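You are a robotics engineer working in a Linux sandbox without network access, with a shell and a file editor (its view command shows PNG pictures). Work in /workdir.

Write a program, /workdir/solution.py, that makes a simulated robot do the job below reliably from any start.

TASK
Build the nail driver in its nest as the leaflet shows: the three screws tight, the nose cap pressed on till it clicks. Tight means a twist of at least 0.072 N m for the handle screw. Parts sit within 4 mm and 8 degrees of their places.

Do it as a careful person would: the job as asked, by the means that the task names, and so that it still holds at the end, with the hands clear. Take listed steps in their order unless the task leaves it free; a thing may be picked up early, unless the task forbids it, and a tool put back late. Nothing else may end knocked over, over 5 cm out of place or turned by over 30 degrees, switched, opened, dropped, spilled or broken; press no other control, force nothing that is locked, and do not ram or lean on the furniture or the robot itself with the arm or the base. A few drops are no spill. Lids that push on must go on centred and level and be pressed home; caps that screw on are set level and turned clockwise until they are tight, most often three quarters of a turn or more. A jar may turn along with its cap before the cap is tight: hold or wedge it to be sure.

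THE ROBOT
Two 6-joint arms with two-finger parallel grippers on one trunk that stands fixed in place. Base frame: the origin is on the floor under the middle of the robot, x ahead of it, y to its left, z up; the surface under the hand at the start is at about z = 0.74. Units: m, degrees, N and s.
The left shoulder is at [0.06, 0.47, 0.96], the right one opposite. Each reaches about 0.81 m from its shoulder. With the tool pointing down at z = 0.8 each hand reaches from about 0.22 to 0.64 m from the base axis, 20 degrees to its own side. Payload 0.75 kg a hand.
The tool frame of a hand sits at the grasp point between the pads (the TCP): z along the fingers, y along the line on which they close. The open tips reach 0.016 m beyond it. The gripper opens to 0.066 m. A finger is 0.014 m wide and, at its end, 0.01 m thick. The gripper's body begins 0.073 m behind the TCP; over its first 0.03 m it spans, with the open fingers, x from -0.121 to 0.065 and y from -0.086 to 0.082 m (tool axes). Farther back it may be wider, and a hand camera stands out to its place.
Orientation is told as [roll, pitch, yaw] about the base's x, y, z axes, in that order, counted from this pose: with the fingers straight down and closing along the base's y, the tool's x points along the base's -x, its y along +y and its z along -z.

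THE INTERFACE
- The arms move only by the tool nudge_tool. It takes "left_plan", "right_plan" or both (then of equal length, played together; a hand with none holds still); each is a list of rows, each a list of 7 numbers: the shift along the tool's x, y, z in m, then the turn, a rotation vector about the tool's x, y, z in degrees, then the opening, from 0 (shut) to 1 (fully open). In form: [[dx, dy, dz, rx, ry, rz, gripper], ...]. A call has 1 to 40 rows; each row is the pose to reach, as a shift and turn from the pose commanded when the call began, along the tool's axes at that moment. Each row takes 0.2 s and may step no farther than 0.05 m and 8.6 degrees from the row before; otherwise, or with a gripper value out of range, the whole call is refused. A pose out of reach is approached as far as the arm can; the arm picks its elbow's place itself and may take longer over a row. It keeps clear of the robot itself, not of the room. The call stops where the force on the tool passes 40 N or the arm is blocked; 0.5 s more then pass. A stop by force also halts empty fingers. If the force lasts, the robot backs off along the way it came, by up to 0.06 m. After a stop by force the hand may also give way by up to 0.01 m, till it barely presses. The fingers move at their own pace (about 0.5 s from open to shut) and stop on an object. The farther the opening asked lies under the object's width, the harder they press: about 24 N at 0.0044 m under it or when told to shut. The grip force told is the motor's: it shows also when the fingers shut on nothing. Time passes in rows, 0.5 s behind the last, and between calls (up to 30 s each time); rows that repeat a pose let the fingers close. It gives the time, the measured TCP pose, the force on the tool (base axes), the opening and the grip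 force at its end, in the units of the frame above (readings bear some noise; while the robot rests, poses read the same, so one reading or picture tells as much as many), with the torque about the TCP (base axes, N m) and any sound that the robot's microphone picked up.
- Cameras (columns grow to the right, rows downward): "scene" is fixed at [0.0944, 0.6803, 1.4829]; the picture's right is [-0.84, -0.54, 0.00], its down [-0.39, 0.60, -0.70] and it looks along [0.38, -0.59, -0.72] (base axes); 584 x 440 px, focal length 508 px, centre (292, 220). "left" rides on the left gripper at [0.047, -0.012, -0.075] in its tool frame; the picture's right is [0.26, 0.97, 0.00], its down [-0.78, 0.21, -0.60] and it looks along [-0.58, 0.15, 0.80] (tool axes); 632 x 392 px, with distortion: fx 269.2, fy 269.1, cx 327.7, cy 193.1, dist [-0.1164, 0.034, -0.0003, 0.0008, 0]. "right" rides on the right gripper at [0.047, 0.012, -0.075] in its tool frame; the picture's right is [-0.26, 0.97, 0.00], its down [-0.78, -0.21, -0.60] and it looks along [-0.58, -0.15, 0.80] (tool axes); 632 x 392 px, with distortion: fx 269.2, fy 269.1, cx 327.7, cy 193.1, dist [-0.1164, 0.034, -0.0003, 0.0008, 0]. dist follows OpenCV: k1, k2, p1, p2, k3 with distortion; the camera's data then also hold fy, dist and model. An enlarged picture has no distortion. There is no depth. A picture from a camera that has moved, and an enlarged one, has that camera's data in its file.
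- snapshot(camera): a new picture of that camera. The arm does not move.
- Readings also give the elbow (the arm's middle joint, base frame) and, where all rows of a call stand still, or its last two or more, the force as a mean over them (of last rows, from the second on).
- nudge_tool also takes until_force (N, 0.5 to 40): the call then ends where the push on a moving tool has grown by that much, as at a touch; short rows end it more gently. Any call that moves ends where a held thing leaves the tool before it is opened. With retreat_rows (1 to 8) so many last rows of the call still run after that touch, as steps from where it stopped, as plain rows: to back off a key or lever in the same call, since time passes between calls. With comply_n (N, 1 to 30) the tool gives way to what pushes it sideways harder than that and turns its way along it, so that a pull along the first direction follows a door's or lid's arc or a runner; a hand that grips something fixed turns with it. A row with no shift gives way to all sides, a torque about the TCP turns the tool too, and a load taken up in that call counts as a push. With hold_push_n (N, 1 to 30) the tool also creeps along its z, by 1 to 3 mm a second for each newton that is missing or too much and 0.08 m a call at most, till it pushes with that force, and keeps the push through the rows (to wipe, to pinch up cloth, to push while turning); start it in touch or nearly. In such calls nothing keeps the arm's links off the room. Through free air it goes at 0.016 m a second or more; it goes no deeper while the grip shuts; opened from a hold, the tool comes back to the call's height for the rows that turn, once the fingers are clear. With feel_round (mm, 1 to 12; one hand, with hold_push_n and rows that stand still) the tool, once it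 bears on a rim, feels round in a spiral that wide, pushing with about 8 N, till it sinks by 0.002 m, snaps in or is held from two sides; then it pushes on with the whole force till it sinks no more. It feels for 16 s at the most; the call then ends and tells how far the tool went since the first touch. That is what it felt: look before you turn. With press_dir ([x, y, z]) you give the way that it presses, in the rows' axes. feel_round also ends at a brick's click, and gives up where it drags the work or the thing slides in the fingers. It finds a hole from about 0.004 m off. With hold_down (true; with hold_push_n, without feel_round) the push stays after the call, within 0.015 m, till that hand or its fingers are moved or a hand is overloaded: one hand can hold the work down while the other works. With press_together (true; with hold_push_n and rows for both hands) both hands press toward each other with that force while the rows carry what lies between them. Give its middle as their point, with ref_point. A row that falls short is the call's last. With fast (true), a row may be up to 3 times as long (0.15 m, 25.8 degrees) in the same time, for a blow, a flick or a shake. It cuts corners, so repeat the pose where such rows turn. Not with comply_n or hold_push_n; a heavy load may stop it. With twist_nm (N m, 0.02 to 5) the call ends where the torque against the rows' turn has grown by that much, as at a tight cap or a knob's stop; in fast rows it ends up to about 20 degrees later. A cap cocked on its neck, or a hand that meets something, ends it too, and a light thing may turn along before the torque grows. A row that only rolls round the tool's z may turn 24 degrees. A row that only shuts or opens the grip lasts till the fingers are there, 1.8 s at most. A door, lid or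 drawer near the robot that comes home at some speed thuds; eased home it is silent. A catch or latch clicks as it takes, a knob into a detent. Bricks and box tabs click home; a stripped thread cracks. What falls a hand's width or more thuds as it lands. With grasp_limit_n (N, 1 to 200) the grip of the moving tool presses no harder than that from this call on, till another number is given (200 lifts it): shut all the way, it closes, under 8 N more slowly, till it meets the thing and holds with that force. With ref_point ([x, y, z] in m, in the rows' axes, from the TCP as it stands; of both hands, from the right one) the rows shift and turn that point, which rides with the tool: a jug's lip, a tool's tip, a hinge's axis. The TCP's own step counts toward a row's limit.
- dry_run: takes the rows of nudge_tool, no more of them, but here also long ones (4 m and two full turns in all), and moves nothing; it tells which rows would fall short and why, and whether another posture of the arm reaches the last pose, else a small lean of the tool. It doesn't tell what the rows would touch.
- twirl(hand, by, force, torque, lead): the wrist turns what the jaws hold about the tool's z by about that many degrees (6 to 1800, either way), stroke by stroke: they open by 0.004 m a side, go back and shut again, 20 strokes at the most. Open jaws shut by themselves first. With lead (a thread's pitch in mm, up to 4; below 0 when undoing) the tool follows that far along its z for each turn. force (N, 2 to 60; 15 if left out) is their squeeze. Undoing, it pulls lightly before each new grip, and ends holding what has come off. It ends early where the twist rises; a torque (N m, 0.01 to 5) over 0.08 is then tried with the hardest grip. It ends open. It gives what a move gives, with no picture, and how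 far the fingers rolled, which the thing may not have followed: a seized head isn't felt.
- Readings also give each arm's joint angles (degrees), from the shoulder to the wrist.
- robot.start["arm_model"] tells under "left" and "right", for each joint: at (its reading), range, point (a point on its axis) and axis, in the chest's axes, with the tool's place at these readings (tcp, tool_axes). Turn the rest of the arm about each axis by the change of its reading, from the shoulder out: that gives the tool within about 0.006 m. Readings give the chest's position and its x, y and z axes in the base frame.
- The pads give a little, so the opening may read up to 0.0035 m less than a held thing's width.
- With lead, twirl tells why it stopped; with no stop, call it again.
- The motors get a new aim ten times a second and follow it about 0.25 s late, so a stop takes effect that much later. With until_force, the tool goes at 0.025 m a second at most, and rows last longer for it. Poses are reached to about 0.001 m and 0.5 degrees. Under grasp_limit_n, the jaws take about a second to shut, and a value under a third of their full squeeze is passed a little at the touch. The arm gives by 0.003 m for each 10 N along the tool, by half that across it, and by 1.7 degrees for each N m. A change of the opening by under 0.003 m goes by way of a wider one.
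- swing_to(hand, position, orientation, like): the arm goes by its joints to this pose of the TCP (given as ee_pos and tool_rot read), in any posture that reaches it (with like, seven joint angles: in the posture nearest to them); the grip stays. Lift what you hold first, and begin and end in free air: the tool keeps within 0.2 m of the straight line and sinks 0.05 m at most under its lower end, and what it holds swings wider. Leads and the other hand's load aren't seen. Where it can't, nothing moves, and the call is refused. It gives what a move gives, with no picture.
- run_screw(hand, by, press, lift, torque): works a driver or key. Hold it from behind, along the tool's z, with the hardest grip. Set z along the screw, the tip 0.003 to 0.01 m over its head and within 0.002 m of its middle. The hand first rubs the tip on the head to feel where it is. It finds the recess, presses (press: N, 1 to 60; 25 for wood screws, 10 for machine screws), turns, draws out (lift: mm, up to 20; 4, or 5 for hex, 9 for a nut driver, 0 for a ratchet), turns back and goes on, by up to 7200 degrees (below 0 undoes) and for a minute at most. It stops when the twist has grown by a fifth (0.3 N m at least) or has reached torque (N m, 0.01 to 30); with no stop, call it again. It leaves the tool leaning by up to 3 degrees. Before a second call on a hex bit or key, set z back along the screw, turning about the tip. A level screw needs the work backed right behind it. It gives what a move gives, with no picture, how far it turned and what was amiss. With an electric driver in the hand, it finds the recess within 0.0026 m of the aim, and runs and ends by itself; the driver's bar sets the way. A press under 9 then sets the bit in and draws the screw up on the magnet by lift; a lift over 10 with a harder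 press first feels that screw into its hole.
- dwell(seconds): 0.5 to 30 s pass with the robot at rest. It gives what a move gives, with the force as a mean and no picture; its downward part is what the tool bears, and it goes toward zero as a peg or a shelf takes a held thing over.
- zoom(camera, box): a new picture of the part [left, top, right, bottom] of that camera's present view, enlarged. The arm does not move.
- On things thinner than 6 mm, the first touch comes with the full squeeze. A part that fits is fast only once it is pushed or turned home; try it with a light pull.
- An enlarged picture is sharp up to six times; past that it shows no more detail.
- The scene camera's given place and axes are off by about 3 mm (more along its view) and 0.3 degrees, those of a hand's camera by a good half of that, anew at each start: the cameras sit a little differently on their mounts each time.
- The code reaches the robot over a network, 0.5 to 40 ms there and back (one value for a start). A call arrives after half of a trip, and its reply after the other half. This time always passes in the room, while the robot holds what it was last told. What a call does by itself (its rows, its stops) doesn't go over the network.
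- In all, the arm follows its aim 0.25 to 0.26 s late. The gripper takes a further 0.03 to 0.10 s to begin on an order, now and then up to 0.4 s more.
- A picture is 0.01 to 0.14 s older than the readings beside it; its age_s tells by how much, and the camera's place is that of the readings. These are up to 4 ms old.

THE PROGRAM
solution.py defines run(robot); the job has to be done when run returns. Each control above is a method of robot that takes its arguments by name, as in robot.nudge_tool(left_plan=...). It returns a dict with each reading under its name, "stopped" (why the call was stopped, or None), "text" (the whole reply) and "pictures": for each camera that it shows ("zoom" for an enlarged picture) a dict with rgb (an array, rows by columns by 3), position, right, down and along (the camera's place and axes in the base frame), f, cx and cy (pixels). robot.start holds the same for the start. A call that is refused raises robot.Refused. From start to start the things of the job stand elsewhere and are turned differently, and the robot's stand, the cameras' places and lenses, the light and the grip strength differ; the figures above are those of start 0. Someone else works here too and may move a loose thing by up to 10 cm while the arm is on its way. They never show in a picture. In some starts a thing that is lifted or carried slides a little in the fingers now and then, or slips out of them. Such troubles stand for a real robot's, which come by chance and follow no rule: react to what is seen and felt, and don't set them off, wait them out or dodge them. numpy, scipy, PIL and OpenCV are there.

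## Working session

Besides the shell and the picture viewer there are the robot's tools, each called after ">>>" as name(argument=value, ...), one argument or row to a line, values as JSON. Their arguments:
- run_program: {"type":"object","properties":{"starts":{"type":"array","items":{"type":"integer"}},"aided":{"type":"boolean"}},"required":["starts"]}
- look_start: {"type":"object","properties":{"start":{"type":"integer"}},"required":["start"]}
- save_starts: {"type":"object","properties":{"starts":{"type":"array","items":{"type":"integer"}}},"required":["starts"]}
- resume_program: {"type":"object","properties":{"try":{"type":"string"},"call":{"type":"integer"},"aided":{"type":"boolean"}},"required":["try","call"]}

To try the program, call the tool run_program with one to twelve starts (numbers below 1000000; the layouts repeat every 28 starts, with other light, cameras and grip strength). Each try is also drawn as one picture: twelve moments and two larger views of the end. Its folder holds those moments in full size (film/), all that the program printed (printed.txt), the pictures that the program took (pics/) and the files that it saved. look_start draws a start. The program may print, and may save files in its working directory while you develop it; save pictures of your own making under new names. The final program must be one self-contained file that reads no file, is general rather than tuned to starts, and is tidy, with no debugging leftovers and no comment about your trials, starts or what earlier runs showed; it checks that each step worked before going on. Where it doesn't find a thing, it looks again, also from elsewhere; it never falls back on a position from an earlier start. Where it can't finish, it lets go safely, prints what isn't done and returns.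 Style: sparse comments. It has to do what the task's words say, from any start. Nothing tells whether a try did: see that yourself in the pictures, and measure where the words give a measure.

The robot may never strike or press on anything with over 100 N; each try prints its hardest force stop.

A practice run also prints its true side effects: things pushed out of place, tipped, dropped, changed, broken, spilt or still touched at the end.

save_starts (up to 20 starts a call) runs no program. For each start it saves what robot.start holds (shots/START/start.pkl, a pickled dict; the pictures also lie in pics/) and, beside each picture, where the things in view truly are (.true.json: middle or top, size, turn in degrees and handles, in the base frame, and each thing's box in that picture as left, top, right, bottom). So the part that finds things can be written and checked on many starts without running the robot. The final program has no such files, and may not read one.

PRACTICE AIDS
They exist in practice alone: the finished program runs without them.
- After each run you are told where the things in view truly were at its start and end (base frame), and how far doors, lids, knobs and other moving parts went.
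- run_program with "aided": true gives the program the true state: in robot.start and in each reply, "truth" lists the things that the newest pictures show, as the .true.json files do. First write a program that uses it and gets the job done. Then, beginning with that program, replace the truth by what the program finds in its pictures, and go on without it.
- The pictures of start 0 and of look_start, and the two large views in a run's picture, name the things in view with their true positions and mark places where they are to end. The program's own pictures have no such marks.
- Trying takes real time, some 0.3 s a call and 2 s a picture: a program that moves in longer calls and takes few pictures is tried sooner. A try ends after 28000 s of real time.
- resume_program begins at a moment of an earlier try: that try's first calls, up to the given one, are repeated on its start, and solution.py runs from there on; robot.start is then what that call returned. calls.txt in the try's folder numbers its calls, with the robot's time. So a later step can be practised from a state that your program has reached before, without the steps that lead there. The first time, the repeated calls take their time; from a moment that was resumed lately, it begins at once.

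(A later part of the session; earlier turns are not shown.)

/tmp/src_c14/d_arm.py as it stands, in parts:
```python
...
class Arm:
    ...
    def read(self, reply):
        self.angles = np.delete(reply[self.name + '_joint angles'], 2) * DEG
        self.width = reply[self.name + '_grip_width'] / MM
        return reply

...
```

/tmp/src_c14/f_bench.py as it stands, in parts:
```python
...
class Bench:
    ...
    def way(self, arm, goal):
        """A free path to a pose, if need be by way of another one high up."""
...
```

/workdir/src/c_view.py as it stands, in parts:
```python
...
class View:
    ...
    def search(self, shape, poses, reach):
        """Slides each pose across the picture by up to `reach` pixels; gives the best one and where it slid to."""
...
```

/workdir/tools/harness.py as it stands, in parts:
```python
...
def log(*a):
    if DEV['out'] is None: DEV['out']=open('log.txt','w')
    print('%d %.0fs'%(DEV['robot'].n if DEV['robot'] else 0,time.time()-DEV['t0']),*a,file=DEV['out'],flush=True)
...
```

```bash
cd /workdir; for s in 226 251 238; do echo == $s; sed -n '/CHECKPOINT driver/,/CHECKPOINT driven/p' runs/044_start$s/log.txt | grep "press\|jab\|held\|rise\|Error\|Failed\|Lost\|put back\|STOP" | cut -d' ' -f1,3- | sed 's/body z//' | cut -c1-150; done
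```

```text
== 226
308 press 7 ph 24 shaft 480 screw +477 = 477   miss [-0.4  0.1  0.7] B [ 0.  0. 13.] ax [-0.01, 0.0]  0.939
310 press 7 ph 0 shaft 320 screw +316 = 793   miss [1.  0.9 2.6] B [ 0.  0. 12.] ax [-0.01, 0.0]  0.938
312 press 7 ph 0 shaft 398 screw +384 = 1177   miss [0.7 0.2 4.4] B [ 0.  0. 11.] ax [-0.01, 0.0]  0.936
314 press 7 ph 0 shaft 619 screw +618 = 1795   miss [1.1 0.3 5.2] B [ 0.  0. 12.] ax [-0.01, 0.0]  0.935
316 press 7 ph 0 shaft 623 screw +444 = 2239   miss [0.9 1.7 5.7] B [ 0.  0. 13.] ax [-0.01, -0.01]  0.935
318 held [0.91] [ 0.31  0.04 -0.25 -0.22  0.59 -0.19]
320 rise 0.77 [-0.44  0.33  0.66] T[0, 0, -1] t0 y77.0
339 press 7 ph 19 shaft 392 screw +378 = 378   miss [ 0.9 -0.3  1.4] B [ 0.  0. 13.] ax [0.0, -0.01]  0.939
341 press 7 ph 0 shaft 633 screw +628 = 1006   miss [ 0.8 -0.4  3.6] B [ 0.  0. 12.] ax [0.0, 0.0]  0.937
343 press 7 ph 0 shaft 689 screw +687 = 1693   miss [ 0.  -0.7  4.9] B [ 0.  0. 11.] ax [0.0, 0.0]  0.935
345 press 13 ph 0 shaft 820 screw +547 = 2240   miss [0.7 2.  6.2] B [ 0.  0. 12.] ax [-0.01, -0.02]  0.935
347 jab 12 x2 ph -3 shaft 86 screw +0 = 2240   miss [-0.7 -0.3  6.7] B [ 0.  0. 13.] ax [0.01, -0.01]  0.935
349 jab 16 x2 ph 0 shaft 102 screw +9 = 2249   miss [-0.1  0.7  7.2] B [ 0.  0. 12.] ax [-0.01, -0.01]  0.934
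351 jab 20 x1 ph -3 shaft 138 screw +49 = 2298 CLICK  miss [ 0.1 -0.2  7.8] B [ 0.  0. 12.] ax [0.0, -0.01]  0.934
353 jab 16 x1 ph -2 shaft 90 screw +1 = 2299   miss [ 0.3 -0.4  7.9] B [ 0.  0. 12.] ax [0.0, -0.01]  0.934
355 jab 20 x2 ph -2 shaft 221 screw +0 = 2299   miss [0.6 0.4 9.4] B [ 0.  0. 13.] ax [0.01, -0.01]  0.935
357 jab 25 x1 ph -44 shaft 138 screw +0 = 2299   miss [ 0.8  2.2 12.6] B [ 0.  0. 12.] ax [0.0, -0.02]  0.934
359 jab 12 x2 ph -2 shaft 90 screw +0 = 2299   miss [ 0.5 -0.6 10.6] B [ 0.  0. 13.] ax [0.0, -0.01]  0.935
361 jab 16 x2 ph -3 shaft 133 screw +1 = 2300   miss [ 0.2  0.3 11.4] B [ 0.  0. 14.] ax [0.01, -0.01]  0.936
363 jab 20 x1 ph 44 shaft 89 screw +2 = 2302   miss [-0.1  0.9 12. ] B [ 0.  0. 13.] ax [0.01, -0.01]  0.935
365 jab 16 x1 ph -42 shaft 91 screw +2 = 2304   miss [ 0.2  0.8 13.1] B [ 0.  0. 13.] ax [0.01, -0.01]  0.935
367 jab 20 x2 ph -42 shaft 140 screw +0 = 2304   miss [ 0.5  1.4 14.9] B [ 0.  0. 13.] ax [0.01, -0.02]  0.935
371 held [0.85 0.92] [ 7.91  0.12 -4.74 -0.32  1.13  0.47]
373 rise 0.71 [-0.15  0.08 -1.46] T[0, 0, -1] t0 y-176.0
402 press 7 ph -4 shaft 744 screw +745 = 745   miss [-0.3 -0.3  0.8] B [ 0.  0. 11.] ax [0.0, 0.01]  0.937
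404 press 7 ph 0 shaft 803 screw +803 = 1548   miss [0.2 1.8 2.8] B [ 0.  0. 11.] ax [0.0, 0.0]  0.935
406 press 17 ph 0 shaft 1124 screw +673 = 2221   miss [ 1.1  5.9 11. ] B [ 0.  0. 11.] ax [-0.01, -0.02]  0.934
408 jab 12 x2 ph -1 shaft 87 screw +0 = 2221   miss [-0.1 -0.8 10.8] B [ 0.  0. 13.] ax [0.0, 0.01]  0.935
410 jab 16 x2 ph 1 shaft 182 screw +0 = 2221   miss [ 0.4  0.6 12.2] B [ 0.  0. 12.] ax [-0.01, 0.01]  0.934
412 jab 20 x1 ph -1 shaft 97 screw +0 = 2221   miss [ 0.  -0.2 13.2] B [ 0.  0. 12.] ax [-0.01, 0.01]  0.934
414 jab 16 x1 ph -8 shaft 80 screw +0 = 2221   miss [ 0.3  0.  12.9] B [ 0.  0. 13.] ax [0.0, 0.01]  0.935
416 jab 20 x2 ph 1 shaft 183 screw +0 = 2221   miss [ 0.1  0.7 15.7] B [ 0.  0. 12.] ax [0.0, 0.01]  0.934
418 jab 25 x1 ph -2 shaft 175 screw +1 = 2222   miss [ 0.3 -0.2 16.2] B [ 0.  0. 13.] ax [-0.01, 0.01]  0.935
420 jab 12 x2 ph 4 shaft 94 screw +0 = 2222   miss [-0.2 -0.3 16.8] B [ 0.  0. 12.] ax [-0.01, 0.01]  0.934
422 jab 16 x2 ph 0 shaft 186 screw +0 = 2222   miss [ 0.7 -0.1 17.8] B [ 0.  0. 12.] ax [-0.01, 0.01]  0.934
426 held [0.62 0.54] [ 1.64 -0.32 -0.42  0.78  0.1  -0.62]
428 rise 0.65 [-0.09  0.08  1.9 ] T[0, -1, -1] t0 y90.0
IndexError: index out of range
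463 put back [-7.06 -3.48 -1.19] [0.88] [ 0.    0.06 -0.03 -0.15  0.01  0.06] B[  21. -309.] z30 sz-0 ax[-0.03, -0.01] turn -10302 yaw -175
470 put back [-2.67 -3.12  2.94] [0.88] [ 0.    0.06 -0.03 -0.15  0.01  0.06] B[  13. -312.] z26 sz-0 ax[0.0, 0.02] turn -10388 yaw -175
472 put back [-6.85 -7.6  -3.44] B[  17. -310.] z-28 sz-0 ax[0.0, 0.03] turn -10430 yaw -175
== 251
333 press 7 ph 9 shaft 783 screw +776 = 776   miss [-0.1 -0.6  2.4] B [ 0.  0. 11.] ax [-0.01, -0.01]  0.937
335 press 7 ph 0 shaft 824 screw +822 = 1598   miss [-0.6 -0.4  3.7] B [ 0.  0. 11.] ax [-0.01, -0.01]  0.935
337 press 7 ph 0 shaft 593 screw +583 = 2181   miss [0.1 0.3 5.4] B [ 0.  0. 12.] ax [-0.01, -0.01]  0.934
339 press 7 ph 0 shaft 375 screw +51 = 2232   miss [-1.2 -3.   4.4] B [ 0.  0. 13.] ax [0.01, 0.0]  0.935
343 held [0.92 0.76] [ 0.03 -0.27 -0.05  0.84 -1.14  0.04]
345 rise 0.90 [-0.75  0.17 -0.35] T[0, 0, -1] t0 y100.0
377 press 7 ph 2 shaft 799 screw +798 = 798   miss [-1.7 -0.2  0.9] B [ 0.  1. 12.] ax [0.01, -0.02]  0.937
379 press 7 ph 0 shaft 215 screw +210 = 1008   miss [-0.   1.1  1.2] B [ 0.  1. 12.] ax [0.0, -0.02]  0.937
381 press 7 ph 0 shaft 708 screw +708 = 1716   miss [0.4 0.7 3.7] B [ 0.  0. 12.] ax [0.01, -0.02]  0.935
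383 press 16 ph 0 shaft 1169 screw +538 = 2254   miss [1.3 0.5 8. ] B [ 0.  0. 12.] ax [0.0, 0.0]  0.935
385 jab 12 x2 ph -1 shaft 177 screw +0 = 2254   miss [ 0.1 -1.2  7.9] B [ 0.  0. 13.] ax [0.01, 0.0]  0.935
387 jab 16 x2 ph 0 shaft 265 screw +0 = 2254   miss [ 0.8 -0.   8.7] B [ 0. -1. 13.] ax [0.01, -0.01]  0.935
389 jab 20 x1 ph 5 shaft 138 screw +1 = 2255   miss [-0.2 -0.2  8.1] B [ 0.  0. 13.] ax [0.0, -0.01]  0.935
391 jab 16 x1 ph -42 shaft 138 screw +0 = 2255   miss [-0.7 -0.3  9.1] B [ 0.  0. 12.] ax [0.01, 0.0]  0.934
393 jab 20 x2 ph -1 shaft 246 screw +0 = 2255   miss [-0.5 -0.   9.1] B [ 0.  0. 13.] ax [0.01, -0.01]  0.935
395 jab 25 x1 ph 22 shaft 150 screw +2 = 2257   miss [-0.4  1.4  9.7] B [ 0. -1. 13.] ax [0.01, -0.01]  0.935
397 jab 12 x2 ph -35 shaft 149 screw +4 = 2261   miss [-0.3 -0.7 10.9] B [ 0.  0. 12.] ax [0.01, -0.01]  0.934
399 jab 16 x2 ph -1 shaft 253 screw +0 = 2261   miss [-0.4 -0.5 10.5] B [ 0.  0. 13.] ax [0.01, -0.01]  0.935
401 jab 20 x1 ph 15 shaft 151 screw +0 = 2261   miss [ 0.1 -0.2 10.8] B [ 0.  0. 13.] ax [0.0, -0.01]  0.935
403 jab 16 x1 ph 44 shaft 135 screw +0 = 2261   miss [-0.4  0.2 11.7] B [ 0.  0. 12.] ax [0.0, -0.01]  0.934
405 jab 20 x2 ph -1 shaft 271 screw +0 = 2261   miss [-0.4 -0.8 12. ] B [ 0.  0. 13.] ax [0.0, -0.01]  0.935
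407 jab 25 x1 ph -2 shaft 358 screw +0 = 2261   miss [ 0.2  0.  15. ] B [ 0.  0. 12.] ax [0.0, -0.01]  0.934
411 held [0.64 0.86] [ 7.78  0.1  -3.09  0.1  -0.72 -0.06]
413 rise 0.68 [-0.01  0.65 -0.71] T[0, 0, -1] t0 y85.0
431 press 7 ph 3 shaft 722 screw +722 = 722   miss [-0.6 -1.3  0.7] B [ 0. -1. 11.] ax [0.0, -0.01]  0.937
433 press 7 ph 0 shaft 547 screw +543 = 1265   miss [-0.5 -0.   2.3] B [ 0.  0. 12.] ax [0.0, -0.01]  0.936
435 press 7 ph 0 shaft 652 screw +651 = 1916   miss [ 0.  -0.1  3.6] B [ 0.  0. 11.] ax [0.0, -0.01]  0.934
437 press 12 ph 0 shaft 789 screw +336 = 2252   miss [ 0.1 -0.9  5.7] B [ 0.  0. 12.] ax [0.0, 0.0]  0.934
439 jab 12 x2 ph -3 shaft 93 screw +3 = 2255   miss [-0.4 -0.9  5.9] B [ 0.  0. 12.] ax [0.0, 0.0]  0.934
441 jab 16 x2 ph -3 shaft 90 screw +0 = 2255   miss [ 0.  -0.7  5.9] B [ 0.  0. 12.] ax [0.0, 0.0]  0.934
443 jab 20 x1 ph -3 shaft 94 screw +3 = 2258   miss [-0.3 -0.2  6.4] B [ 0.  0. 12.] ax [0.0, 0.0]  0.934
445 jab 16 x1 ph -4 shaft 88 screw +0 = 2258   miss [ 0.4 -1.   6.1] B [ 0.  0. 12.] ax [0.0, 0.0]  0.934
447 jab 20 x2 ph -3 shaft 215 screw +2 = 2260   miss [0.  0.1 6.3] B [ 0.  0. 13.] ax [0.0, -0.01]  0.935
449 jab 25 x1 ph -37 shaft 218 screw +-1 = 2259   miss [-0.6  0.6  7.1] B [-1.  0. 13.] ax [0.01, -0.01]  0.935
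451 jab 12 x2 ph 13 shaft 69 screw +0 = 2259   miss [-0.8  0.3  6.5] B [ 0.  0. 13.] ax [0.01, -0.01]  0.935
453 jab 16 x2 ph 34 shaft 75 screw +3 = 2262   miss [-0.8  0.9  6. ] B [ 0.  1. 14.] ax [0.0, -0.02]  0.936
455 jab 20 x1 ph -38 shaft 145 screw +0 = 2262   miss [-1.3  0.2  7.8] B [ 0.  1. 11.] ax [0.0, -0.02]  0.934
457 jab 16 x1 ph -3 shaft 95 screw +6 = 2268   miss [-1.4 -0.9  8.7] B [ 0.  0. 12.] ax [0.0, -0.01]  0.934
459 jab 20 x2 ph -2 shaft 277 screw +-1 = 2267   miss [-0.2 -0.8 10.3] B [ 0.  0. 12.] ax [-0.01, -0.01]  0.934
461 jab 25 x1 ph -11 shaft 150 screw +0 = 2267   miss [ 0.3 -0.6 10.2] B [ 0.  0. 13.] ax [-0.01, -0.01]  0.935
463 jab 12 x2 ph 17 shaft 65 screw +0 = 2267   miss [ 0.7 -0.2 10.7] B [ 0. -1. 13.] ax [-0.01, -0.01]  0.935
465 jab 16 x2 ph 42 shaft 176 screw +2 = 2269   miss [ 0.5 -0.1 10.4] B [ 0.  1. 13.] ax [0.0, -0.01]  0.935
467 jab 20 x1 ph -42 shaft 141 screw +0 = 2269   miss [-0.1  0.3 12. ] B [ 0.  0. 12.] ax [0.0, -0.01]  0.934
469 jab 16 x1 ph -3 shaft 93 screw +4 = 2273   miss [-0.1 -1.5 12.3] B [ 0.  0. 12.] ax [0.0, 0.0]  0.934
471 jab 20 x2 ph -3 shaft 264 screw +0 = 2273   miss [ 0.4 -0.5 12.5] B [ 0.  0. 13.] ax [0.0, 0.0]  0.935
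473 jab 25 x1 ph 1 shaft 214 screw +0 = 2273   miss [ 0.2 -1.8 12.6] B [ 0.  0. 13.] ax [0.0, 0.0]  0.935
475 jab 12 x2 ph -33 shaft 61 screw +1 = 2274   miss [-0.7 -0.1 13.4] B [ 0.  0. 12.] ax [-0.01, -0.01]  0.934
477 jab 16 x2 ph -3 shaft 177 screw +0 = 2274   miss [ 0.5 -0.4 13.6] B [ 0.  0. 13.] ax [0.0, 0.0]  0.935
479 jab 20 x1 ph -1 shaft 175 screw +0 = 2274   miss [-0.2 -0.8 13.3] B [ 0.  0. 13.] ax [0.0, 0.0]  0.935
481 jab 16 x1 ph 3 shaft 133 screw +2 = 2276   miss [ 0.2 -0.6 13.5] B [ 0.  0. 13.] ax [0.0, 0.0]  0.935
483 jab 20 x2 ph -38 shaft 235 screw +0 = 2276   miss [-0.4  0.5 15.9] B [ 0.  1. 12.] ax [0.0, -0.01]  0.934
485 jab 25 x1 ph -4 shaft 181 screw +1 = 2277   miss [ 0.  -1.  16.9] B [ 0. -1. 11.] ax [-0.01, 0.0]  0.934
489 held [0.57 0.72] [10.74 -0.87 -3.09 -0.75 -2.34 -0.83]
491 rise 0.77 [-0.14  0.23 -0.73] T[0, 0, -1] t0 y122.0
497 put back [ 0.28 -0.85  7.2 ] [0.9] [ 0.83  0.44 -1.24  1.21  2.14  0.59] B[  94. -302.] z18 sz-0 ax[0.0, 0.0] turn -14196 yaw 100
499 put back [-0.75 -0.32 -0.87] B[  95. -302.] z-34 sz-0 ax[0.0, 0.01] turn -14196 yaw 100
== 238
355 press 7 ph -6 shaft 366 screw +368 = 368   miss [-0.3  0.5  2.9] B [ 0.  0. 12.] ax [-0.01, 0.0]  0.938
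357 press 7 ph 0 shaft 709 screw +710 = 1078   miss [ 0.4 -0.4  4.5] B [ 0.  0. 11.] ax [-0.01, 0.0]  0.936
359 press 7 ph 0 shaft 755 screw +755 = 1833   miss [-0.8 -0.9  5.5] B [ 0.  0. 12.] ax [-0.01, -0.01]  0.935
361 press 7 ph 0 shaft 321 screw +322 = 2155   miss [ 0.7 -0.7  6.5] B [ 0.  0. 11.] ax [-0.01, 0.0]  0.934
363 press 7 ph 0 shaft 419 screw +83 = 2238   miss [-0.3 -1.8  5.7] B [ 0.  0. 13.] ax [0.0, 0.0]  0.935
367 held [0.91 0.76] [ 0.3   0.01 -0.43  0.14 -0.9  -0.02]
369 rise 0.84 [-0.29  0.42 -0.8 ] T[0, 0, -1] t0 y-72.0
388 press 7 ph -20 shaft 576 screw +569 = 569   miss [0.1 0.1 2. ] B [ 0. -1. 12.] ax [0.0, -0.01]  0.938
390 press 7 ph 0 shaft 716 screw +708 = 1277   miss [-0.5 -0.4  3.2] B [ 0.  0. 13.] ax [0.0, -0.01]  0.937
392 press 7 ph 0 shaft 569 screw +554 = 1831   miss [-0.4 -0.8  3.9] B [ 0. -1. 13.] ax [0.0, -0.01]  0.936
394 press 16 ph 0 shaft 1092 screw +417 = 2248   miss [0.9 2.5 8.4] B [ 0.  0. 13.] ax [0.0, -0.02]  0.935
396 jab 12 x2 ph -45 shaft 90 screw +0 = 2248   miss [0.1 0.1 8.3] B [ 0.  0. 13.] ax [-0.01, -0.01]  0.935
398 jab 16 x2 ph 44 shaft 178 screw +1 = 2249   miss [-0.3 -1.2  8.5] B [ 0.  0. 13.] ax [0.0, 0.0]  0.935
400 jab 20 x1 ph -43 shaft 127 screw +-1 = 2248   miss [-1.2 -2.   6.6] B [ 1.  0. 14.] ax [-0.01, -0.01]  0.936
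402 jab 16 x1 ph 8 shaft 31 screw +0 = 2248   miss [-0.2 -0.5  8.4] B [ 0.  0. 13.] ax [0.0, 0.0]  0.935
404 jab 20 x2 ph -23 shaft 235 screw +3 = 2251   miss [-0.3 -2.   8.2] B [ 0.  0. 13.] ax [-0.01, 0.0]  0.935
406 jab 25 x1 ph 14 shaft 150 screw +0 = 2251   miss [1.5 0.5 9. ] B [ 0.  0. 12.] ax [-0.01, -0.01]  0.935
408 jab 12 x2 ph 44 shaft 83 screw +0 = 2251   miss [-0.1 -0.7  8.4] B [ 0.  0. 13.] ax [0.0, -0.01]  0.935
410 jab 16 x2 ph -38 shaft 100 screw +0 = 2251   miss [ 0.3 -0.8  9. ] B [ 0.  0. 13.] ax [0.0, -0.01]  0.935
412 jab 20 x1 ph 40 shaft 73 screw +29 = 2280   miss [-0.6 -0.6  9.2] B [-1.  0. 13.] ax [-0.01, -0.01]  0.935
414 jab 16 x1 ph -3 shaft 108 screw +0 = 2280   miss [-0.3 -0.7  8.9] B [ 0.  0. 13.] ax [0.0, -0.01]  0.935
416 jab 20 x2 ph -22 shaft 208 screw +0 = 2280   miss [-0.8 -0.9 10.8] B [ 0.  0. 11.] ax [-0.01, -0.01]  0.934
418 jab 25 x1 ph 39 shaft 82 screw +-1 = 2279   miss [-0.4 -0.8  9.7] B [ 0.  0. 13.] ax [-0.01, -0.01]  0.935
420 jab 12 x2 ph -44 shaft 90 screw +0 = 2279   miss [ 0.3  0.1 10.4] B [ 0.  0. 13.] ax [0.0, -0.01]  0.935
422 jab 16 x2 ph -44 shaft 181 screw +1 = 2280   miss [ 0.3 -1.3 11.2] B [ 0.  0. 12.] ax [-0.01, 0.0]  0.934
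424 jab 20 x1 ph 44 shaft 93 screw +3 = 2283   miss [ 0.2 -1.6 11.4] B [ 1.  0. 11.] ax [-0.01, -0.01]  0.934
426 jab 16 x1 ph 44 shaft 41 screw +0 = 2283   miss [-0.2 -2.4 10.4] B [ 0.  1. 13.] ax [-0.01, -0.01]  0.935
428 jab 20 x2 ph 3 shaft 228 screw +0 = 2283   miss [-0.1 -2.  10.5] B [ 0.  0. 12.] ax [-0.01, -0.01]  0.935
430 jab 25 x1 ph -44 shaft 91 screw +1 = 2284   miss [ 0.8 -0.2 11.9] B [ 0.  0. 12.] ax [-0.01, -0.01]  0.934
432 jab 12 x2 ph -44 shaft 90 screw +0 = 2284   miss [ 0.3 -1.2 10.8] B [ 0.  0. 12.] ax [-0.01, -0.01]  0.935
434 jab 16 x2 ph -44 shaft 181 screw +0 = 2284   miss [ 0.1 -0.3 11.1] B [ 0.  0. 13.] ax [-0.01, -0.02]  0.935
436 jab 20 x1 ph 44 shaft 95 screw +0 = 2284   miss [ 0.5  0.  13. ] B [ 0.  0. 12.] ax [-0.01, -0.01]  0.934
438 jab 16 x1 ph 39 shaft 85 screw +0 = 2284   miss [-0.7 -1.4 11.3] B [ 0.  0. 13.] ax [0.0, 0.0]  0.935
440 jab 20 x2 ph 44 shaft 178 screw +0 = 2284   miss [-0.5 -0.9 12.8] B [ 0.  0. 12.] ax [-0.01, -0.01]  0.934
442 jab 25 x1 ph -44 shaft 131 screw +0 = 2284   miss [-0.4 -2.1 11.6] B [ 0.  0. 13.] ax [0.0, -0.01]  0.935
446 held [0.92 0.84] [ 5.33 -0.08 -3.29  0.32 -0.95 -0.19]
448 rise 0.73 [-0.07  0.01 -0.86] T[0, 0, -1] t0 y-83.0
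466 press 7 ph 3 shaft 457 screw +449 = 449   miss [ 0.1 -0.2  2.3] B [ 0.  0. 12.] ax [0.0, 0.0]  0.938
468 press 7 ph 0 shaft 844 screw +846 = 1295   miss [ 0.4 -0.8  4. ] B [ 0.  0. 12.] ax [0.0, -0.01]  0.936
470 press 7 ph 0 shaft 706 screw +707 = 2002   miss [ 0.4 -0.4  6.5] B [ 0.  0. 11.] ax [0.0, 0.0]  0.934
472 press 12 ph 0 shaft 797 screw +247 = 2249   miss [ 0.3 -1.5  7.3] B [ 0.  0. 12.] ax [0.0, 0.0]  0.934
474 jab 12 x2 ph -10 shaft 83 screw +1 = 2250   miss [ 0.4 -1.5  7.5] B [ 0.  0. 12.] ax [0.0, 0.01]  0.934
476 jab 16 x2 ph -2 shaft 182 screw +2 = 2252   miss [ 0.9 -1.5  8.1] B [ 0.  0. 12.] ax [0.0, 0.0]  0.934
478 jab 20 x1 ph -3 shaft 96 screw +0 = 2252   miss [-0.2 -1.3  7.7] B [ 0.  0. 12.] ax [0.0, 0.0]  0.934
480 jab 16 x1 ph -9 shaft 168 screw +0 = 2252   miss [ 0.9 -1.2  7.6] B [ 0. -1. 12.] ax [0.0, 0.0]  0.934
482 jab 20 x2 ph 1 shaft 274 screw +0 = 2252   miss [-0.2 -0.8  7.9] B [ 0.  0. 12.] ax [0.0, 0.0]  0.934
484 jab 25 x1 ph -2 shaft 178 screw +0 = 2252   miss [0.1 0.4 8.1] B [ 0. -1. 13.] ax [0.0, -0.01]  0.935
486 jab 12 x2 ph -1 shaft 180 screw +0 = 2252   miss [ 0.6 -0.4  8.6] B [ 0.  0. 12.] ax [0.01, -0.01]  0.934
488 jab 16 x2 ph -1 shaft 181 screw +0 = 2252   miss [0.2 0.3 8.8] B [ 0.  0. 12.] ax [0.0, -0.01]  0.934
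490 jab 20 x1 ph -2 shaft 133 screw +3 = 2255   miss [ 0.2 -0.4  8. ] B [ 0.  0. 13.] ax [0.01, -0.01]  0.935
492 jab 16 x1 ph -43 shaft 86 screw +3 = 2258   miss [-0.4  0.1  8.4] B [ 0.  0. 13.] ax [0.0, -0.01]  0.935
494 jab 20 x2 ph -36 shaft 241 screw +1 = 2259   miss [0.  0.4 9.7] B [ 0.  0. 12.] ax [0.0, -0.01]  0.934
496 jab 25 x1 ph -6 shaft 136 screw +-1 = 2258   miss [-0.3 -0.5  9.6] B [ 1.  0. 13.] ax [0.0, -0.02]  0.935
498 jab 12 x2 ph 35 shaft 177 screw +3 = 2261   miss [-1.6 -1.   9.1] B [ 0.  0. 13.] ax [0.01, -0.01]  0.935
500 jab 16 x2 ph 40 shaft 78 screw +2 = 2263   miss [ 0.6 -0.7  9.8] B [ 0.  0. 13.] ax [0.0, -0.01]  0.935
502 jab 20 x1 ph -35 shaft 176 screw +1 = 2264   miss [ 0.4 -1.   9.3] B [ 0.  0. 13.] ax [0.0, -0.01]  0.935
504 jab 16 x1 ph -30 shaft 91 screw +2 = 2266   miss [ 0.1 -0.1 10.1] B [ 0.  0. 13.] ax [0.0, -0.01]  0.935
506 jab 20 x2 ph -30 shaft 246 screw +1 = 2267   miss [-0.3  0.6 11.5] B [ 0.  0. 12.] ax [0.0, -0.02]  0.934
508 jab 25 x1 ph -6 shaft 91 screw +0 = 2267   miss [ 0.1  0.4 11.6] B [ 0.  0. 12.] ax [0.0, -0.02]  0.934
510 jab 12 x2 ph -7 shaft 88 screw +4 = 2271   miss [ 0.4 -0.1 11.7] B [ 0.  0. 12.] ax [0.0, -0.01]  0.934
512 jab 16 x2 ph -1 shaft 187 screw +6 = 2277   miss [ 0.1 -0.1 11.5] B [ 0.  0. 11.] ax [0.0, -0.01]  0.934
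514 jab 20 x1 ph -3 shaft 112 screw +23 = 2300 CLICK  miss [-0.3 -0.  12.4] B [ 0.  0. 12.] ax [0.0, -0.01]  0.934
516 jab 16 x1 ph -2 shaft 96 screw +0 = 2300   miss [-0.2 -0.5 12.5] B [ 0.  0. 12.] ax [0.0, -0.01]  0.934
518 jab 20 x2 ph -9 shaft 218 screw +0 = 2300   miss [-0.4 -1.2 10.9] B [ 0.  0. 13.] ax [0.0, -0.01]  0.935
520 jab 25 x1 ph 42 shaft 175 screw +2 = 2302   miss [ 0.2 -0.4 11.1] B [ 0.  0. 13.] ax [0.0, -0.01]  0.935
524 held [0.92 0.82] [ 5.58  0.09 -3.72 -0.2   0.39  0.34]
526 rise 0.72 [-0.04  0.58 -1.59] T[0, 1, -1] t0 y84.0
532 put back [-0.3  -0.54  4.96] [0.9] [ 0.14 -0.03 -0.08  0.03  0.09  0.05] B[  90. -330.] z21 sz-0 ax[-0.01, 0.0] turn -14991 yaw -72
534 put back [-1.53 -0.83 -2.41] B[  91. -330.] z-32 sz-0 ax[-0.02, 0.0] turn -14991 yaw -72
```

```bash
cd /workdir; cat > /tmp/p4.py <<'E'
import re,sys
for s in (251,238):
    print('==',s);cur=None
    for l in open('/workdir/runs/044_start%d/log.txt'%s).read().split('CHECKPOINT driven')[1].split('\n')[1:]:
        m=re.search(r's (\S+) roll (\S+) lag (\S+) M (\S+) w (\S+) (\S+) yaw (\S+)',l)
        if not m: print('\n'+l[:150],end='');cur=None;continue
        if m[1]!=cur: print('\n  '+m[1],'w',m[5],'F',m[6],end=': ');cur=m[1]
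        print('%d/%+.2f/%s'%(float(m[2]),float(m[4]),m[7][:-2]),end=' ')
E
python3 /tmp/p4.py; grep -A14 Traceback runs/044_start226/log.txt | cut -c1-200; tail -n 5 runs/044_start226/log.txt | cut -c1-200
```

```text
== 251

  air+ w 19.8 F 0.1: 0/-0.08/100 3/-0.01/100 7/+0.01/100 11/+0.02/100 15/+0.00/100 19/-0.01/100 
  air- w 19.8 F 0.0: 16/+0.11/100 11/+0.12/100 7/-0.01/100 3/+0.01/100 0/+0.02/100 -4/+0.06/100 
535 1152s touch [-0.76  0.33  0.89]
536 1156s width 7.7
  tighten w 7.7 F 21.6: -1/-0.04/100 3/-0.02/100 6/-0.02/100 11/-0.01/100 15/-0.02/100 19/-0.07/99 22/-0.18/99 27/-0.06/99 31/-0.06/99 34/-0.14/99 
  loosen w 8.0 F 22.1: 27/+0.12/100 17/+0.04/101 9/+0.17/101 0/+0.16/101 -8/+0.16/101 -18/+0.19/101 -26/+0.15/102 -35/+0.14/102 -45/+0.18/102 -54/+0.08/102 -63/+0.14/102 -72/+0.07/102 -81/+0.09/102 -89/+0.06/102 
  tighten w 7.8 F 22.2: -84/+0.03/102 -76/-0.07/102 -70/-0.09/102 -63/-0.12/102 -56/-0.08/101 -49/-0.10/101 -41/-0.07/101 -34/-0.05/101 -28/-0.11/101 -20/-0.07/101 -14/-0.09/101 -7/-0.14/101 0/-0.07/101 6/-0.08/101 13/-0.16/101 20/-0.11/101 27/-0.09/101 35/-0.07/101 41/-0.13/101 48/-0.10/101 
  air+ w 19.9 F 0.0: 157/-0.08/84 161/-0.03/84 165/-0.07/84 169/-0.03/84 173/-0.02/84 174/-0.06/84 
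  air- w 19.9 F 0.0: 171/+0.07/84 167/+0.07/84 163/+0.03/84 159/+0.07/84 155/+0.06/84 151/-0.02/84 
663 1410s touch [0.19 1.27 1.39]
664 1418s width 7.9
  tighten w 8.0 F 22.1: 155/-0.10/85 159/-0.06/85 163/-0.08/84 167/-0.09/84 171/-0.13/84 174/-0.10/84 
677 1439s STOP None 0.588 ([], [-19.6, -19.7, -1.0])
  tighten w 7.9 F 21.8: 174/-0.10/84 
679 1441s STOP None 0.588 ([], [-14.6, -13.9, -1.7])
  tighten w 7.9 F 22.2: 174/-0.12/84 
681 1444s STOP None 0.588 ([], [-20.9, -19.8, -1.0])
  tighten w 7.9 F 21.3: 174/-0.07/84 
683 1447s STOP None 0.588 ([], [-22.0, -22.4, -2.5])
  tighten w 7.9 F 22.1: 175/-0.14/84 
  loosen w 7.9 F 21.8: 166/+0.08/85 158/+0.09/85 148/+0.09/85 139/+0.13/85 130/+0.14/85 121/+0.07/85 112/+0.08/85 103/+0.13/85 94/+0.02/85 85/+0.06/85 76/+0.11/85 67/+0.06/86 58/+0.08/86 49/+0.12/86 
  tighten w 7.6 F 22.1: 55/-0.14/86 63/-0.05/85 69/-0.04/85 76/-0.11/85 83/-0.05/85 90/-0.11/85 97/-0.11/85 104/-0.08/85 111/-0.06/86 118/-0.13/86 125/-0.16/86 132/-0.13/86 139/-0.09/86 146/-0.15/86 153/-0.09/86 160/-0.03/86 167/-0.07/86 174/-0.07/85 
749 1555s STOP None 0.588 ([], [0.0, 4.7, 2.2])
  tighten w 8.0 F 21.8: 174/-0.13/85 
751 1557s STOP None 0.588 ([], [11.7, 16.9, 4.3])
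  tighten w 8.0 F 22.2: 174/-0.12/85 
== 238

  air+ w 19.8 F 0.1: 5/-0.09/-72 9/-0.09/-72 13/-0.05/-72 17/-0.07/-72 21/-0.10/-72 25/-0.06/-72 
  air- w 19.8 F 0.2: 21/-0.02/-72 17/-0.02/-72 13/-0.04/-72 9/-0.04/-72 5/+0.08/-72 1/-0.03/-72 
567 1183s touch [-0.74  0.37  0.79]
568 1185s width 7.6
  tighten w 7.6 F 32.5: 4/-0.09/-71 8/-0.08/-72 12/-0.10/-72 16/-0.07/-72 20/-0.11/-72 24/-0.10/-72 28/-0.09/-72 32/-0.06/-72 36/-0.10/-72 40/-0.05/-72 
  loosen w 7.8 F 33.1: 33/+0.16/-71 23/+0.03/-71 14/+0.12/-71 6/+0.15/-70 -3/+0.13/-70 -12/+0.16/-70 -21/+0.11/-70 -30/+0.03/-70 -38/+0.11/-69 -48/+0.13/-69 -57/+0.09/-69 -66/+0.06/-69 -75/+0.02/-69 -84/+0.13/-69 
  tighten w 6.9 F 33.0: -78/-0.17/-69 -71/-0.09/-69 -64/-0.18/-69 -57/-0.01/-69 -49/-0.02/-69 -43/-0.09/-69 -36/-0.12/-69 -29/-0.11/-69 -21/-0.06/-69 -15/-0.02/-69 -8/+0.03/-69 -1/-0.10/-69 6/-0.11/-70 12/-0.21/-70 19/-0.16/-70 26/-0.03/-70 33/-0.17/-70 40/-0.05/-70 47/-0.09/-70 54/-0.10/-70 
  air+ w 20.3 F 0.1: 3/+0.03/-83 7/-0.06/-83 11/-0.04/-83 15/-0.05/-83 19/+0.02/-83 23/-0.06/-83 
  air- w 20.3 F 0.2: 20/+0.07/-83 15/-0.03/-83 11/-0.01/-83 7/+0.00/-83 3/-0.03/-83 0/+0.05/-83 
693 1376s touch [-0.62 -0.18 -1.39]
694 1379s width 7.9
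  tighten w 7.9 F 33.1: 3/-0.06/-83 7/-0.14/-83 11/-0.08/-83 15/-0.15/-83 19/-0.07/-83 23/-0.07/-83 27/-0.08/-83 31/-0.10/-83 35/-0.09/-83 39/-0.10/-83 
  loosen w 7.5 F 32.8: 30/+0.06/-82 22/+0.07/-82 13/+0.09/-82 3/+0.07/-81 -4/+0.08/-81 -14/+0.12/-81 -22/+0.14/-81 -31/+0.22/-81 -40/+0.12/-82 -49/+0.10/-82 -58/+0.17/-82 -67/+0.23/-82 -76/+0.07/-82 -85/+0.10/-82 
  tighten w 8.0 F 32.8: -79/-0.06/-82 -72/-0.07/-82 -65/-0.03/-82 -58/-0.05/-82 -51/-0.08/-82 -44/-0.04/-82 -37/-0.02/-82 -30/-0.08/-82 -23/-0.04/-82 -16/-0.07/-82 -9/-0.16/-82 -2/-0.11/-82 4/-0.12/-82 11/-0.15/-82 18/-0.06/-82 25/-0.13/-82 32/-0.15/-82 39/-0.11/-82 46/-0.18/-82 52/-0.16/-82 
454 1018s Traceback (most recent call last):
  File "solution.py", line 2403, in run
    try: B.build()
         ~~~~~~~^^
  File "solution.py", line 2389, in build
    try: self.drive()
         ~~~~~~~~~~^^
  File "solution.py", line 1919, in drive
    self.tighten(move.arm, screw, place.spin)
    ~~~~~~~~~~~~^^^^^^^^^^^^^^^^^^^^^^^^^^^^^
  File "solution.py", line 1882, in tighten
    driven = engaged and self.run_down(arm, seat, height, anchors)
                         ~~~~~~~~~~~~~^^^^^^^^^^^^^^^^^^^^^^^^^^^^
  File "solution.py", line 2339, in run_down
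    hard=PLAN[DEV['start']][self.k]
IndexError: tuple index out of range

463 1035s put back [-7.06 -3.48 -1.19] [0.88] [ 0.    0.06 -0.03 -0.15  0.01  0.06] B[  21. -309.] z30 sz-0 ax[-0.03, -0.01] turn -10302 yaw -175
470 1045s put back [-2.67 -3.12  2.94] [0.88] [ 0.    0.06 -0.03 -0.15  0.01  0.06] B[  13. -312.] z26 sz-0 ax[0.0, 0.02] turn -10388 yaw -175
472 1049s put back [-6.85 -7.6  -3.44] B[  17. -310.] z-28 sz-0 ax[0.0, 0.03] turn -10430 yaw -175
```

```bash
cd /workdir
for s in 239 245 229; do echo == $s; grep "put back\|BLOCKED\|STOP\|snap" runs/043_start$s/log.txt | cut -d' ' -f1,3- | sed 's/turn -.*//' | cut -c1-170; done; for d in runs/043_* runs/042_*; do echo -n "$(grep -c 'put back' $d/log.txt) "; done
```

```text
== 239
638 STOP stopped in row 6 (right hand): the force on the tool passed its limit at 40 N (the readings are from after the stop); the commanded pose is now the measured one 
639 BLOCKED right [-74.24  -5.68  21.29] 0.527
758 put back [-0.83 -3.03 -4.62] [0.94] [ 0.27 -0.1  -0.04  0.19  0.2  -0.07] B[  67. -354.] z30 sz-0 ax[-0.01, -0.02] 
763 put back [-1.43 -2.68 -4.41] [0.94] [ 0.27 -0.1  -0.04  0.19  0.2  -0.07] B[  67. -354.] z30 sz-0 ax[-0.01, -0.01] 
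767 put back [-2.21 -0.98  0.88] [0.94] [ 0.27 -0.1  -0.04  0.19  0.2  -0.07] B[  69. -358.] z24 sz-0 ax[-0.02, -0.01] 
771 put back [-1.06 -3.3  -4.61] [0.94] [ 0.27 -0.1  -0.04  0.19  0.2  -0.07] B[  69. -352.] z30 sz-0 ax[-0.01, -0.02] 
775 put back [-2.25 -3.85 -4.69] [0.94] [ 0.27 -0.1  -0.04  0.19  0.2  -0.07] B[  66. -354.] z30 sz-0 ax[-0.01, -0.02] 
778 put back [ 0.02 -0.44  8.48] [0.94] [ 0.27 -0.1  -0.04  0.19  0.2  -0.07] B[  69. -358.] z17 sz-0 ax[0.0, 0.0] 
780 put back [-0.65 -0.9  -1.46] B-
814 snap 4 None (['stops so far: 1, the hardest at 40 N'], [10.5, 10.4, -2.4]) [ 9.82 -2.36  0.2 ]
815 snap 8 None (['stops so far: 1, the hardest at 40 N'], [11.1, 9.6, -3.0]) [ 4.23 -1.35 -0.68]
816 STOP None 0.533 (['stops so far: 1, the hardest at 40 N'], [-10.1, -15.0, 4.2])
816 snap 12 None (['stops so far: 1, the hardest at 40 N'], [-10.1, -15.0, 4.2]) [ 2.17 -1.66 -1.74]
817 STOP None 0.533 (['stops so far: 1, the hardest at 40 N'], [-9.5, -14.0, 3.2])
817 snap 15 None (['stops so far: 1, the hardest at 40 N'], [-9.5, -14.0, 3.2]) [ 1.76 -1.2  -1.25]
818 STOP None 0.533 (['stops so far: 1, the hardest at 40 N'], [-9.7, -13.8, 3.3])
818 snap 18 None (['stops so far: 1, the hardest at 40 N'], [-9.7, -13.8, 3.3]) [ 2.46 -0.54 -1.25]
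819 STOP None 0.533 (['stops so far: 1, the hardest at 40 N'], [-8.8, -14.4, 4.1])
819 snap 21 None (['stops so far: 1, the hardest at 40 N'], [-8.8, -14.4, 4.1]) [ 2.21 -0.74 -1.21]
820 STOP None 0.533 (['stops so far: 1, the hardest at 40 N'], [-7.9, -13.9, 2.8])
820 snap 24 None (['stops so far: 1, the hardest at 40 N'], [-7.9, -13.9, 2.8]) [ 2.21 -0.74 -1.21]
821 STOP None 0.533 (['stops so far: 1, the hardest at 40 N'], [-7.9, -12.3, 3.5])
821 snap 27 None (['stops so far: 1, the hardest at 40 N'], [-7.9, -12.3, 3.5]) [ 2.21 -0.74 -1.21]
824 STOP None 0.534 (['stops so far: 1, the hardest at 40 N'], [-5.6, -6.6, 2.3])
835 snap 4 None (['stops so far: 1, the hardest at 40 N'], [9.3, 7.1, 0.2]) [ 1.45  0.14 -0.02]
836 snap 8 None (['heard: snap', 'stops so far: 1, the hardest at 40 N'], [-9.9, -12.8, 0.6]) [0.81 0.33 0.48]
== 245
825 STOP stopped in row 15 (right hand): the force on the tool passed its limit at 40 N (the readings are from after the stop); the commanded pose is now the measured one
826 BLOCKED right [  0.7   -2.16 -97.1 ] 0.563
976 put back [-5.84 -3.16 -3.77] [0.85] [ 0.13  0.01 -0.14 -0.06  0.11  0.07] B[  28. -316.] z30 sz-0 ax[-0.02, -0.02] 
983 put back [-6.46 -3.58 -3.68] [0.85] [ 0.13  0.01 -0.14 -0.06  0.11  0.07] B[  28. -315.] z30 sz-0 ax[-0.02, -0.01] 
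988 put back [-6.99 -3.62 -4.45] [0.85] [ 0.13  0.01 -0.14 -0.06  0.11  0.07] B[  29. -318.] z30 sz-0 ax[-0.02, -0.02] 
991 put back [-7.14 -3.1  -3.85] [0.85] [ 0.13  0.01 -0.14 -0.06  0.11  0.07] B[  31. -314.] z30 sz-0 ax[-0.02, -0.01] 
998 put back [-9.26 -3.45 -3.59] [0.85] [ 0.13  0.01 -0.14 -0.06  0.11  0.07] B[  29. -316.] z30 sz-0 ax[-0.02, -0.01] 
1003 put back [-7.19 -3.66 -3.73] [0.85] [ 0.13  0.01 -0.14 -0.06  0.11  0.07] B[  32. -317.] z30 sz-0 ax[-0.02, -0.02] 
1007 put back [-7.   -4.22 -3.73] [0.85] [ 0.13  0.01 -0.14 -0.06  0.11  0.07] B[  29. -312.] z30 sz-0 ax[-0.02, -0.02] 
1014 put back [-3.92 -1.29  4.1 ] [0.85] [ 0.13  0.01 -0.14 -0.06  0.11  0.07] B[  24. -322.] z22 sz-0 ax[0.0, 0.01] 
1016 put back [-4.79 -3.1  -1.06] B-
1119 snap 4 None (['stops so far: 1, the hardest at 40 N'], [9.3, 9.0, -2.1]) [11.65 -0.91 -2.2 ]
1120 snap 8 None (['stops so far: 1, the hardest at 40 N'], [0.6, 0.9, -2.0]) [ 5.27 -0.54 -1.72]
1121 snap 12 None (['heard: snap', 'stops so far: 1, the hardest at 40 N'], [12.8, 11.1, -1.1]) [ 1.2  -0.41 -2.66]
== 229
438 STOP stopped in row 4 (left hand): the force on the tool passed its limit at 40 N (the readings are from after the stop); the commanded pose is now the measured one 0
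440 STOP stopped in row 5 (left hand): the force on the tool passed its limit at 40 N (the readings are from after the stop); the commanded pose is now the measured one 0
735 put back [-0.4   0.1   5.43] [0.85] [ 0.07 -0.05 -0.05  0.17  0.06 -0.06] B[  40. -355.] z22 sz-0 ax[-0.01, 0.0] 
737 put back [-2.34 -0.38 -1.86] B-
808 snap 4 None (['stops so far: 2, the hardest at 40 N'], [2.9, 3.3, -2.0]) [11.06 -1.54 -0.63]
809 snap 8 None (['stops so far: 2, the hardest at 40 N'], [10.0, 6.2, -3.9]) [ 3.06 -0.44 -0.7 ]
810 snap 12 None (['heard: snap', 'stops so far: 2, the hardest at 40 N'], [11.8, 4.7, -1.7]) [-0.73  0.51 -1.21]
3 2 2 7 2 2 9 2 2 2 9 0 0 2 0 2 2 2 4 0 0 0 
```

```bash
cd /workdir; for s in 239 245; do echo == $s; sed -n '/CHECKPOINT driver/,/aim/p' runs/043_start$s/log.txt | cut -d' ' -f1,3- | cut -c1-200; done; sed -n '/^42[0-9] /,/^44[5-9] /p' runs/043_start229/log.txt | cut -d' ' -f1,3- | cut -c1-330; grep -h "put back" runs/04[1-4]*/log.txt | grep -v "B-" | awk '{print}' | grep "\] \[0" | sed 's/.*put back//; s/\] \[0.*B\[/] B[/; s/sz.*ax/ax/; s/turn.*//' | head -5;  cat tools/dev.py | head -30
```

```text
== 239
593 CHECKPOINT driver cpu 240 {'swing_to': 1, 'nudge_tool': 866, 'zoom': 258}
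595 sight driver 0.53 [-6.24 -0.78  0.45  0.32  0.16  6.87]
598 pick miss [ 0.78 -0.31  0.09] width 42.1
600 lifted [0.85] [-0.5   0.27 -1.66 -1.35 -1.25 -0.8 ]
613 align [ 0.89  0.01 -0.3 ] [0.9  0.76] [ 0.03  0.02  0.02 -0.01 -0.01  0.02]
614 aim left [ 0.    0.9  13.39] B[ 1. -1.] z14 sz4 ax[0.0, -0.01] turn 0 yaw -77
== 245
810 CHECKPOINT driver cpu 360 {'swing_to': 1, 'nudge_tool': 1235, 'zoom': 303}
813 sight driver 0.52 [-2.7  -1.09  0.46  0.04 -0.04 -6.68]
820 pick miss [ 0.51  0.43 -1.58] width 41.9
822 lifted [0.85] [-0.68  0.18 -1.18 -1.6  -0.8  -0.63]
825 STOP stopped in row 15 (right hand): the force on the tool passed its limit at 40 N (the readings are from after the stop); the commanded pose is now the measured one 0.591 (['stops so far: 1, the
826 BLOCKED right [  0.7   -2.16 -97.1 ] 0.563
841 align [-1.65 -0.46  1.92] [0.85 0.88] [-0.05 -0.02  0.02  0.14 -0.07 -0.01]
849 align [ 0.39 -0.27 -0.06] [0.86 0.89] [ 0.01 -0.03  0.03  0.12 -0.03 -0.08]
850 aim left [ 0.27  0.39 13.16] B[-1. -1.] z13 sz4 ax[0.01, 0.0] turn -0 yaw 24
420 TRUTH button True [-0.8 -0.   0. ] T[-1, 0, 0] t0 y-91.0
420 CHECKPOINT drilled_half cpu 198 {'swing_to': 1, 'nudge_tool': 601, 'zoom': 164}
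420 PLAN drilled half ('left', 4.57, 6, 0.0, array([-0.17,  0.  , -0.98]), array([-0.17,  0.  , -0.98]))
422 sight drilled half 0.96 [-0.07 -0.22 -0.37 -0.01 -0.2  -0.33]
425 pick miss [ 0.48 -0.2   1.4 ] width 39.8
427 lifted [0.91] [ 0.05  0.28  0.41  0.14 -0.2  -0.07]
432 over right [0.84 0.7 ] [ 0.02 -0.36  0.2   0.37  0.17 -0.13]
436 align [0.99 0.59 1.69] [0.84 0.74] [-0.15  0.02  0.11 -0.24 -0.08  0.07]
438 STOP stopped in row 4 (left hand): the force on the tool passed its limit at 40 N (the readings are from after the stop); the commanded pose is now the measured one 0.588 (['stops so far: 1, the hardest at 40 N', 'stopped in row 4 (left hand): the force on the tool passed its limit at 40 N (the readings are from after the st
440 STOP stopped in row 5 (left hand): the force on the tool passed its limit at 40 N (the readings are from after the stop); the commanded pose is now the measured one 0.589 (['stops so far: 2, the hardest at 40 N', 'stopped in row 5 (left hand): the force on the tool passed its limit at 40 N (the readings are from after the st
445 align [-0.6  -0.36 -2.37] [0.83 0.7 ] [ 0.05 -0.01  0.01  0.07  0.01 -0.01]
 [ 0.24 -0.18  7.03] B[  45. -288.] z18 ax[0.0, 0.01] 
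 [ 0.6  -1.57  6.  ] B[  60. -288.] z23 ax[-0.01, 0.01] 
 [-0.01 -1.29  5.8 ] B[  50. -324.] z18 ax[0.0, 0.0] 
 [-0.95  0.17  2.85] B[ 138. -288.] z24 ax[-0.01, 0.0] 
 [-7.47 -5.36 -3.16] B[  64. -328.] z30 ax[-0.03, -0.02] 
import sys,time,pickle,glob; sys.path.insert(0,'/workdir/tools'); sys.path.insert(0,'/workdir/src')
from viz import save,grid,ortho
from scipy.spatial import cKDTree
for f in sorted(glob.glob('/workdir/src/[a-y]_*.py')): exec(compile(open(f).read(),f,'exec'))
np.set_printoptions(precision=2,suppress=True,linewidth=200)
U6=np.r_[[MM]*3,[DEG]*3]
def draw(v,shape,pose,col=(0,255,0),im=None,gain=None,gap=3):
    if im is None:
        gain=gain or min(2.5,130/np.median(v.rgb[...,0]))
        im=np.clip(v.rgb*float(gain),0,255).astype(np.uint8)
    _,uv,n,_=v.edges(shape,inv(v.pose)@pose,gap)
    for p in uv: im[int(round(p[1])),int(round(p[0]))]=col
    return im
def campose(p): return frame(Rotation.from_matrix(np.array([p['right'],p['down'],p['along']]).T).as_matrix(),p['position'])
def bundle(make,par,items,rounds=6,sig=2.0,wide=(4,2),fixed=()):
    """items: [view,pose,prior pose,cov,*args]; refines dict par of make(par,*args)"""
    keys=[k for k in par if k not in fixed];par=dict(par);p0=np.array([par[k] for k in keys],float)
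    for w in np.geomspace(*wide,rounds):
        A=np.eye(len(keys))/sig**2;b=(p0-[par[k] for k in keys])/sig**2;gs=[];cache={}
        for it in items:
            v,T,prior,cov=it[:4];a=tuple(it[4:])
            if a not in cache: cache[a]=[make(par,*a)]+[make({**par,k:par[k]+.05},*a) for k in keys]
            S=cache[a][0]
            T,_,g=v.fit(S,prior,cov,w,T);it[1]=T;gs.append(g);C=inv(v.pose)@T
            P,uv,n,looks=v.edges(S,C)
            if len(P)<8: continue
            off=np.arange(-w-1,w+1.01,.25);s=v.strength(uv,n,looks,off)
            k=np.argmax(np.sqrt(np.maximum(s,0))*np.exp(-(off/w/1.5)**2)*(s>=np.roll(s,1,1))*(s>np.roll(s,-1,1)),1);miss=off[k]
            wt=np.clip((s[np.arange(len(k)),k]-.02)/.08,0,1)/(1+(miss/(.5*w))**2)**2/2
            seen=apply(C,P);sl=np.c_[n,-np.sum(n*seen[:,:2],1)/seen[:,2]]*v.f/seen[:,2:]@C[:3,:3];J=np.c_[sl,np.cross(P,sl)]
```

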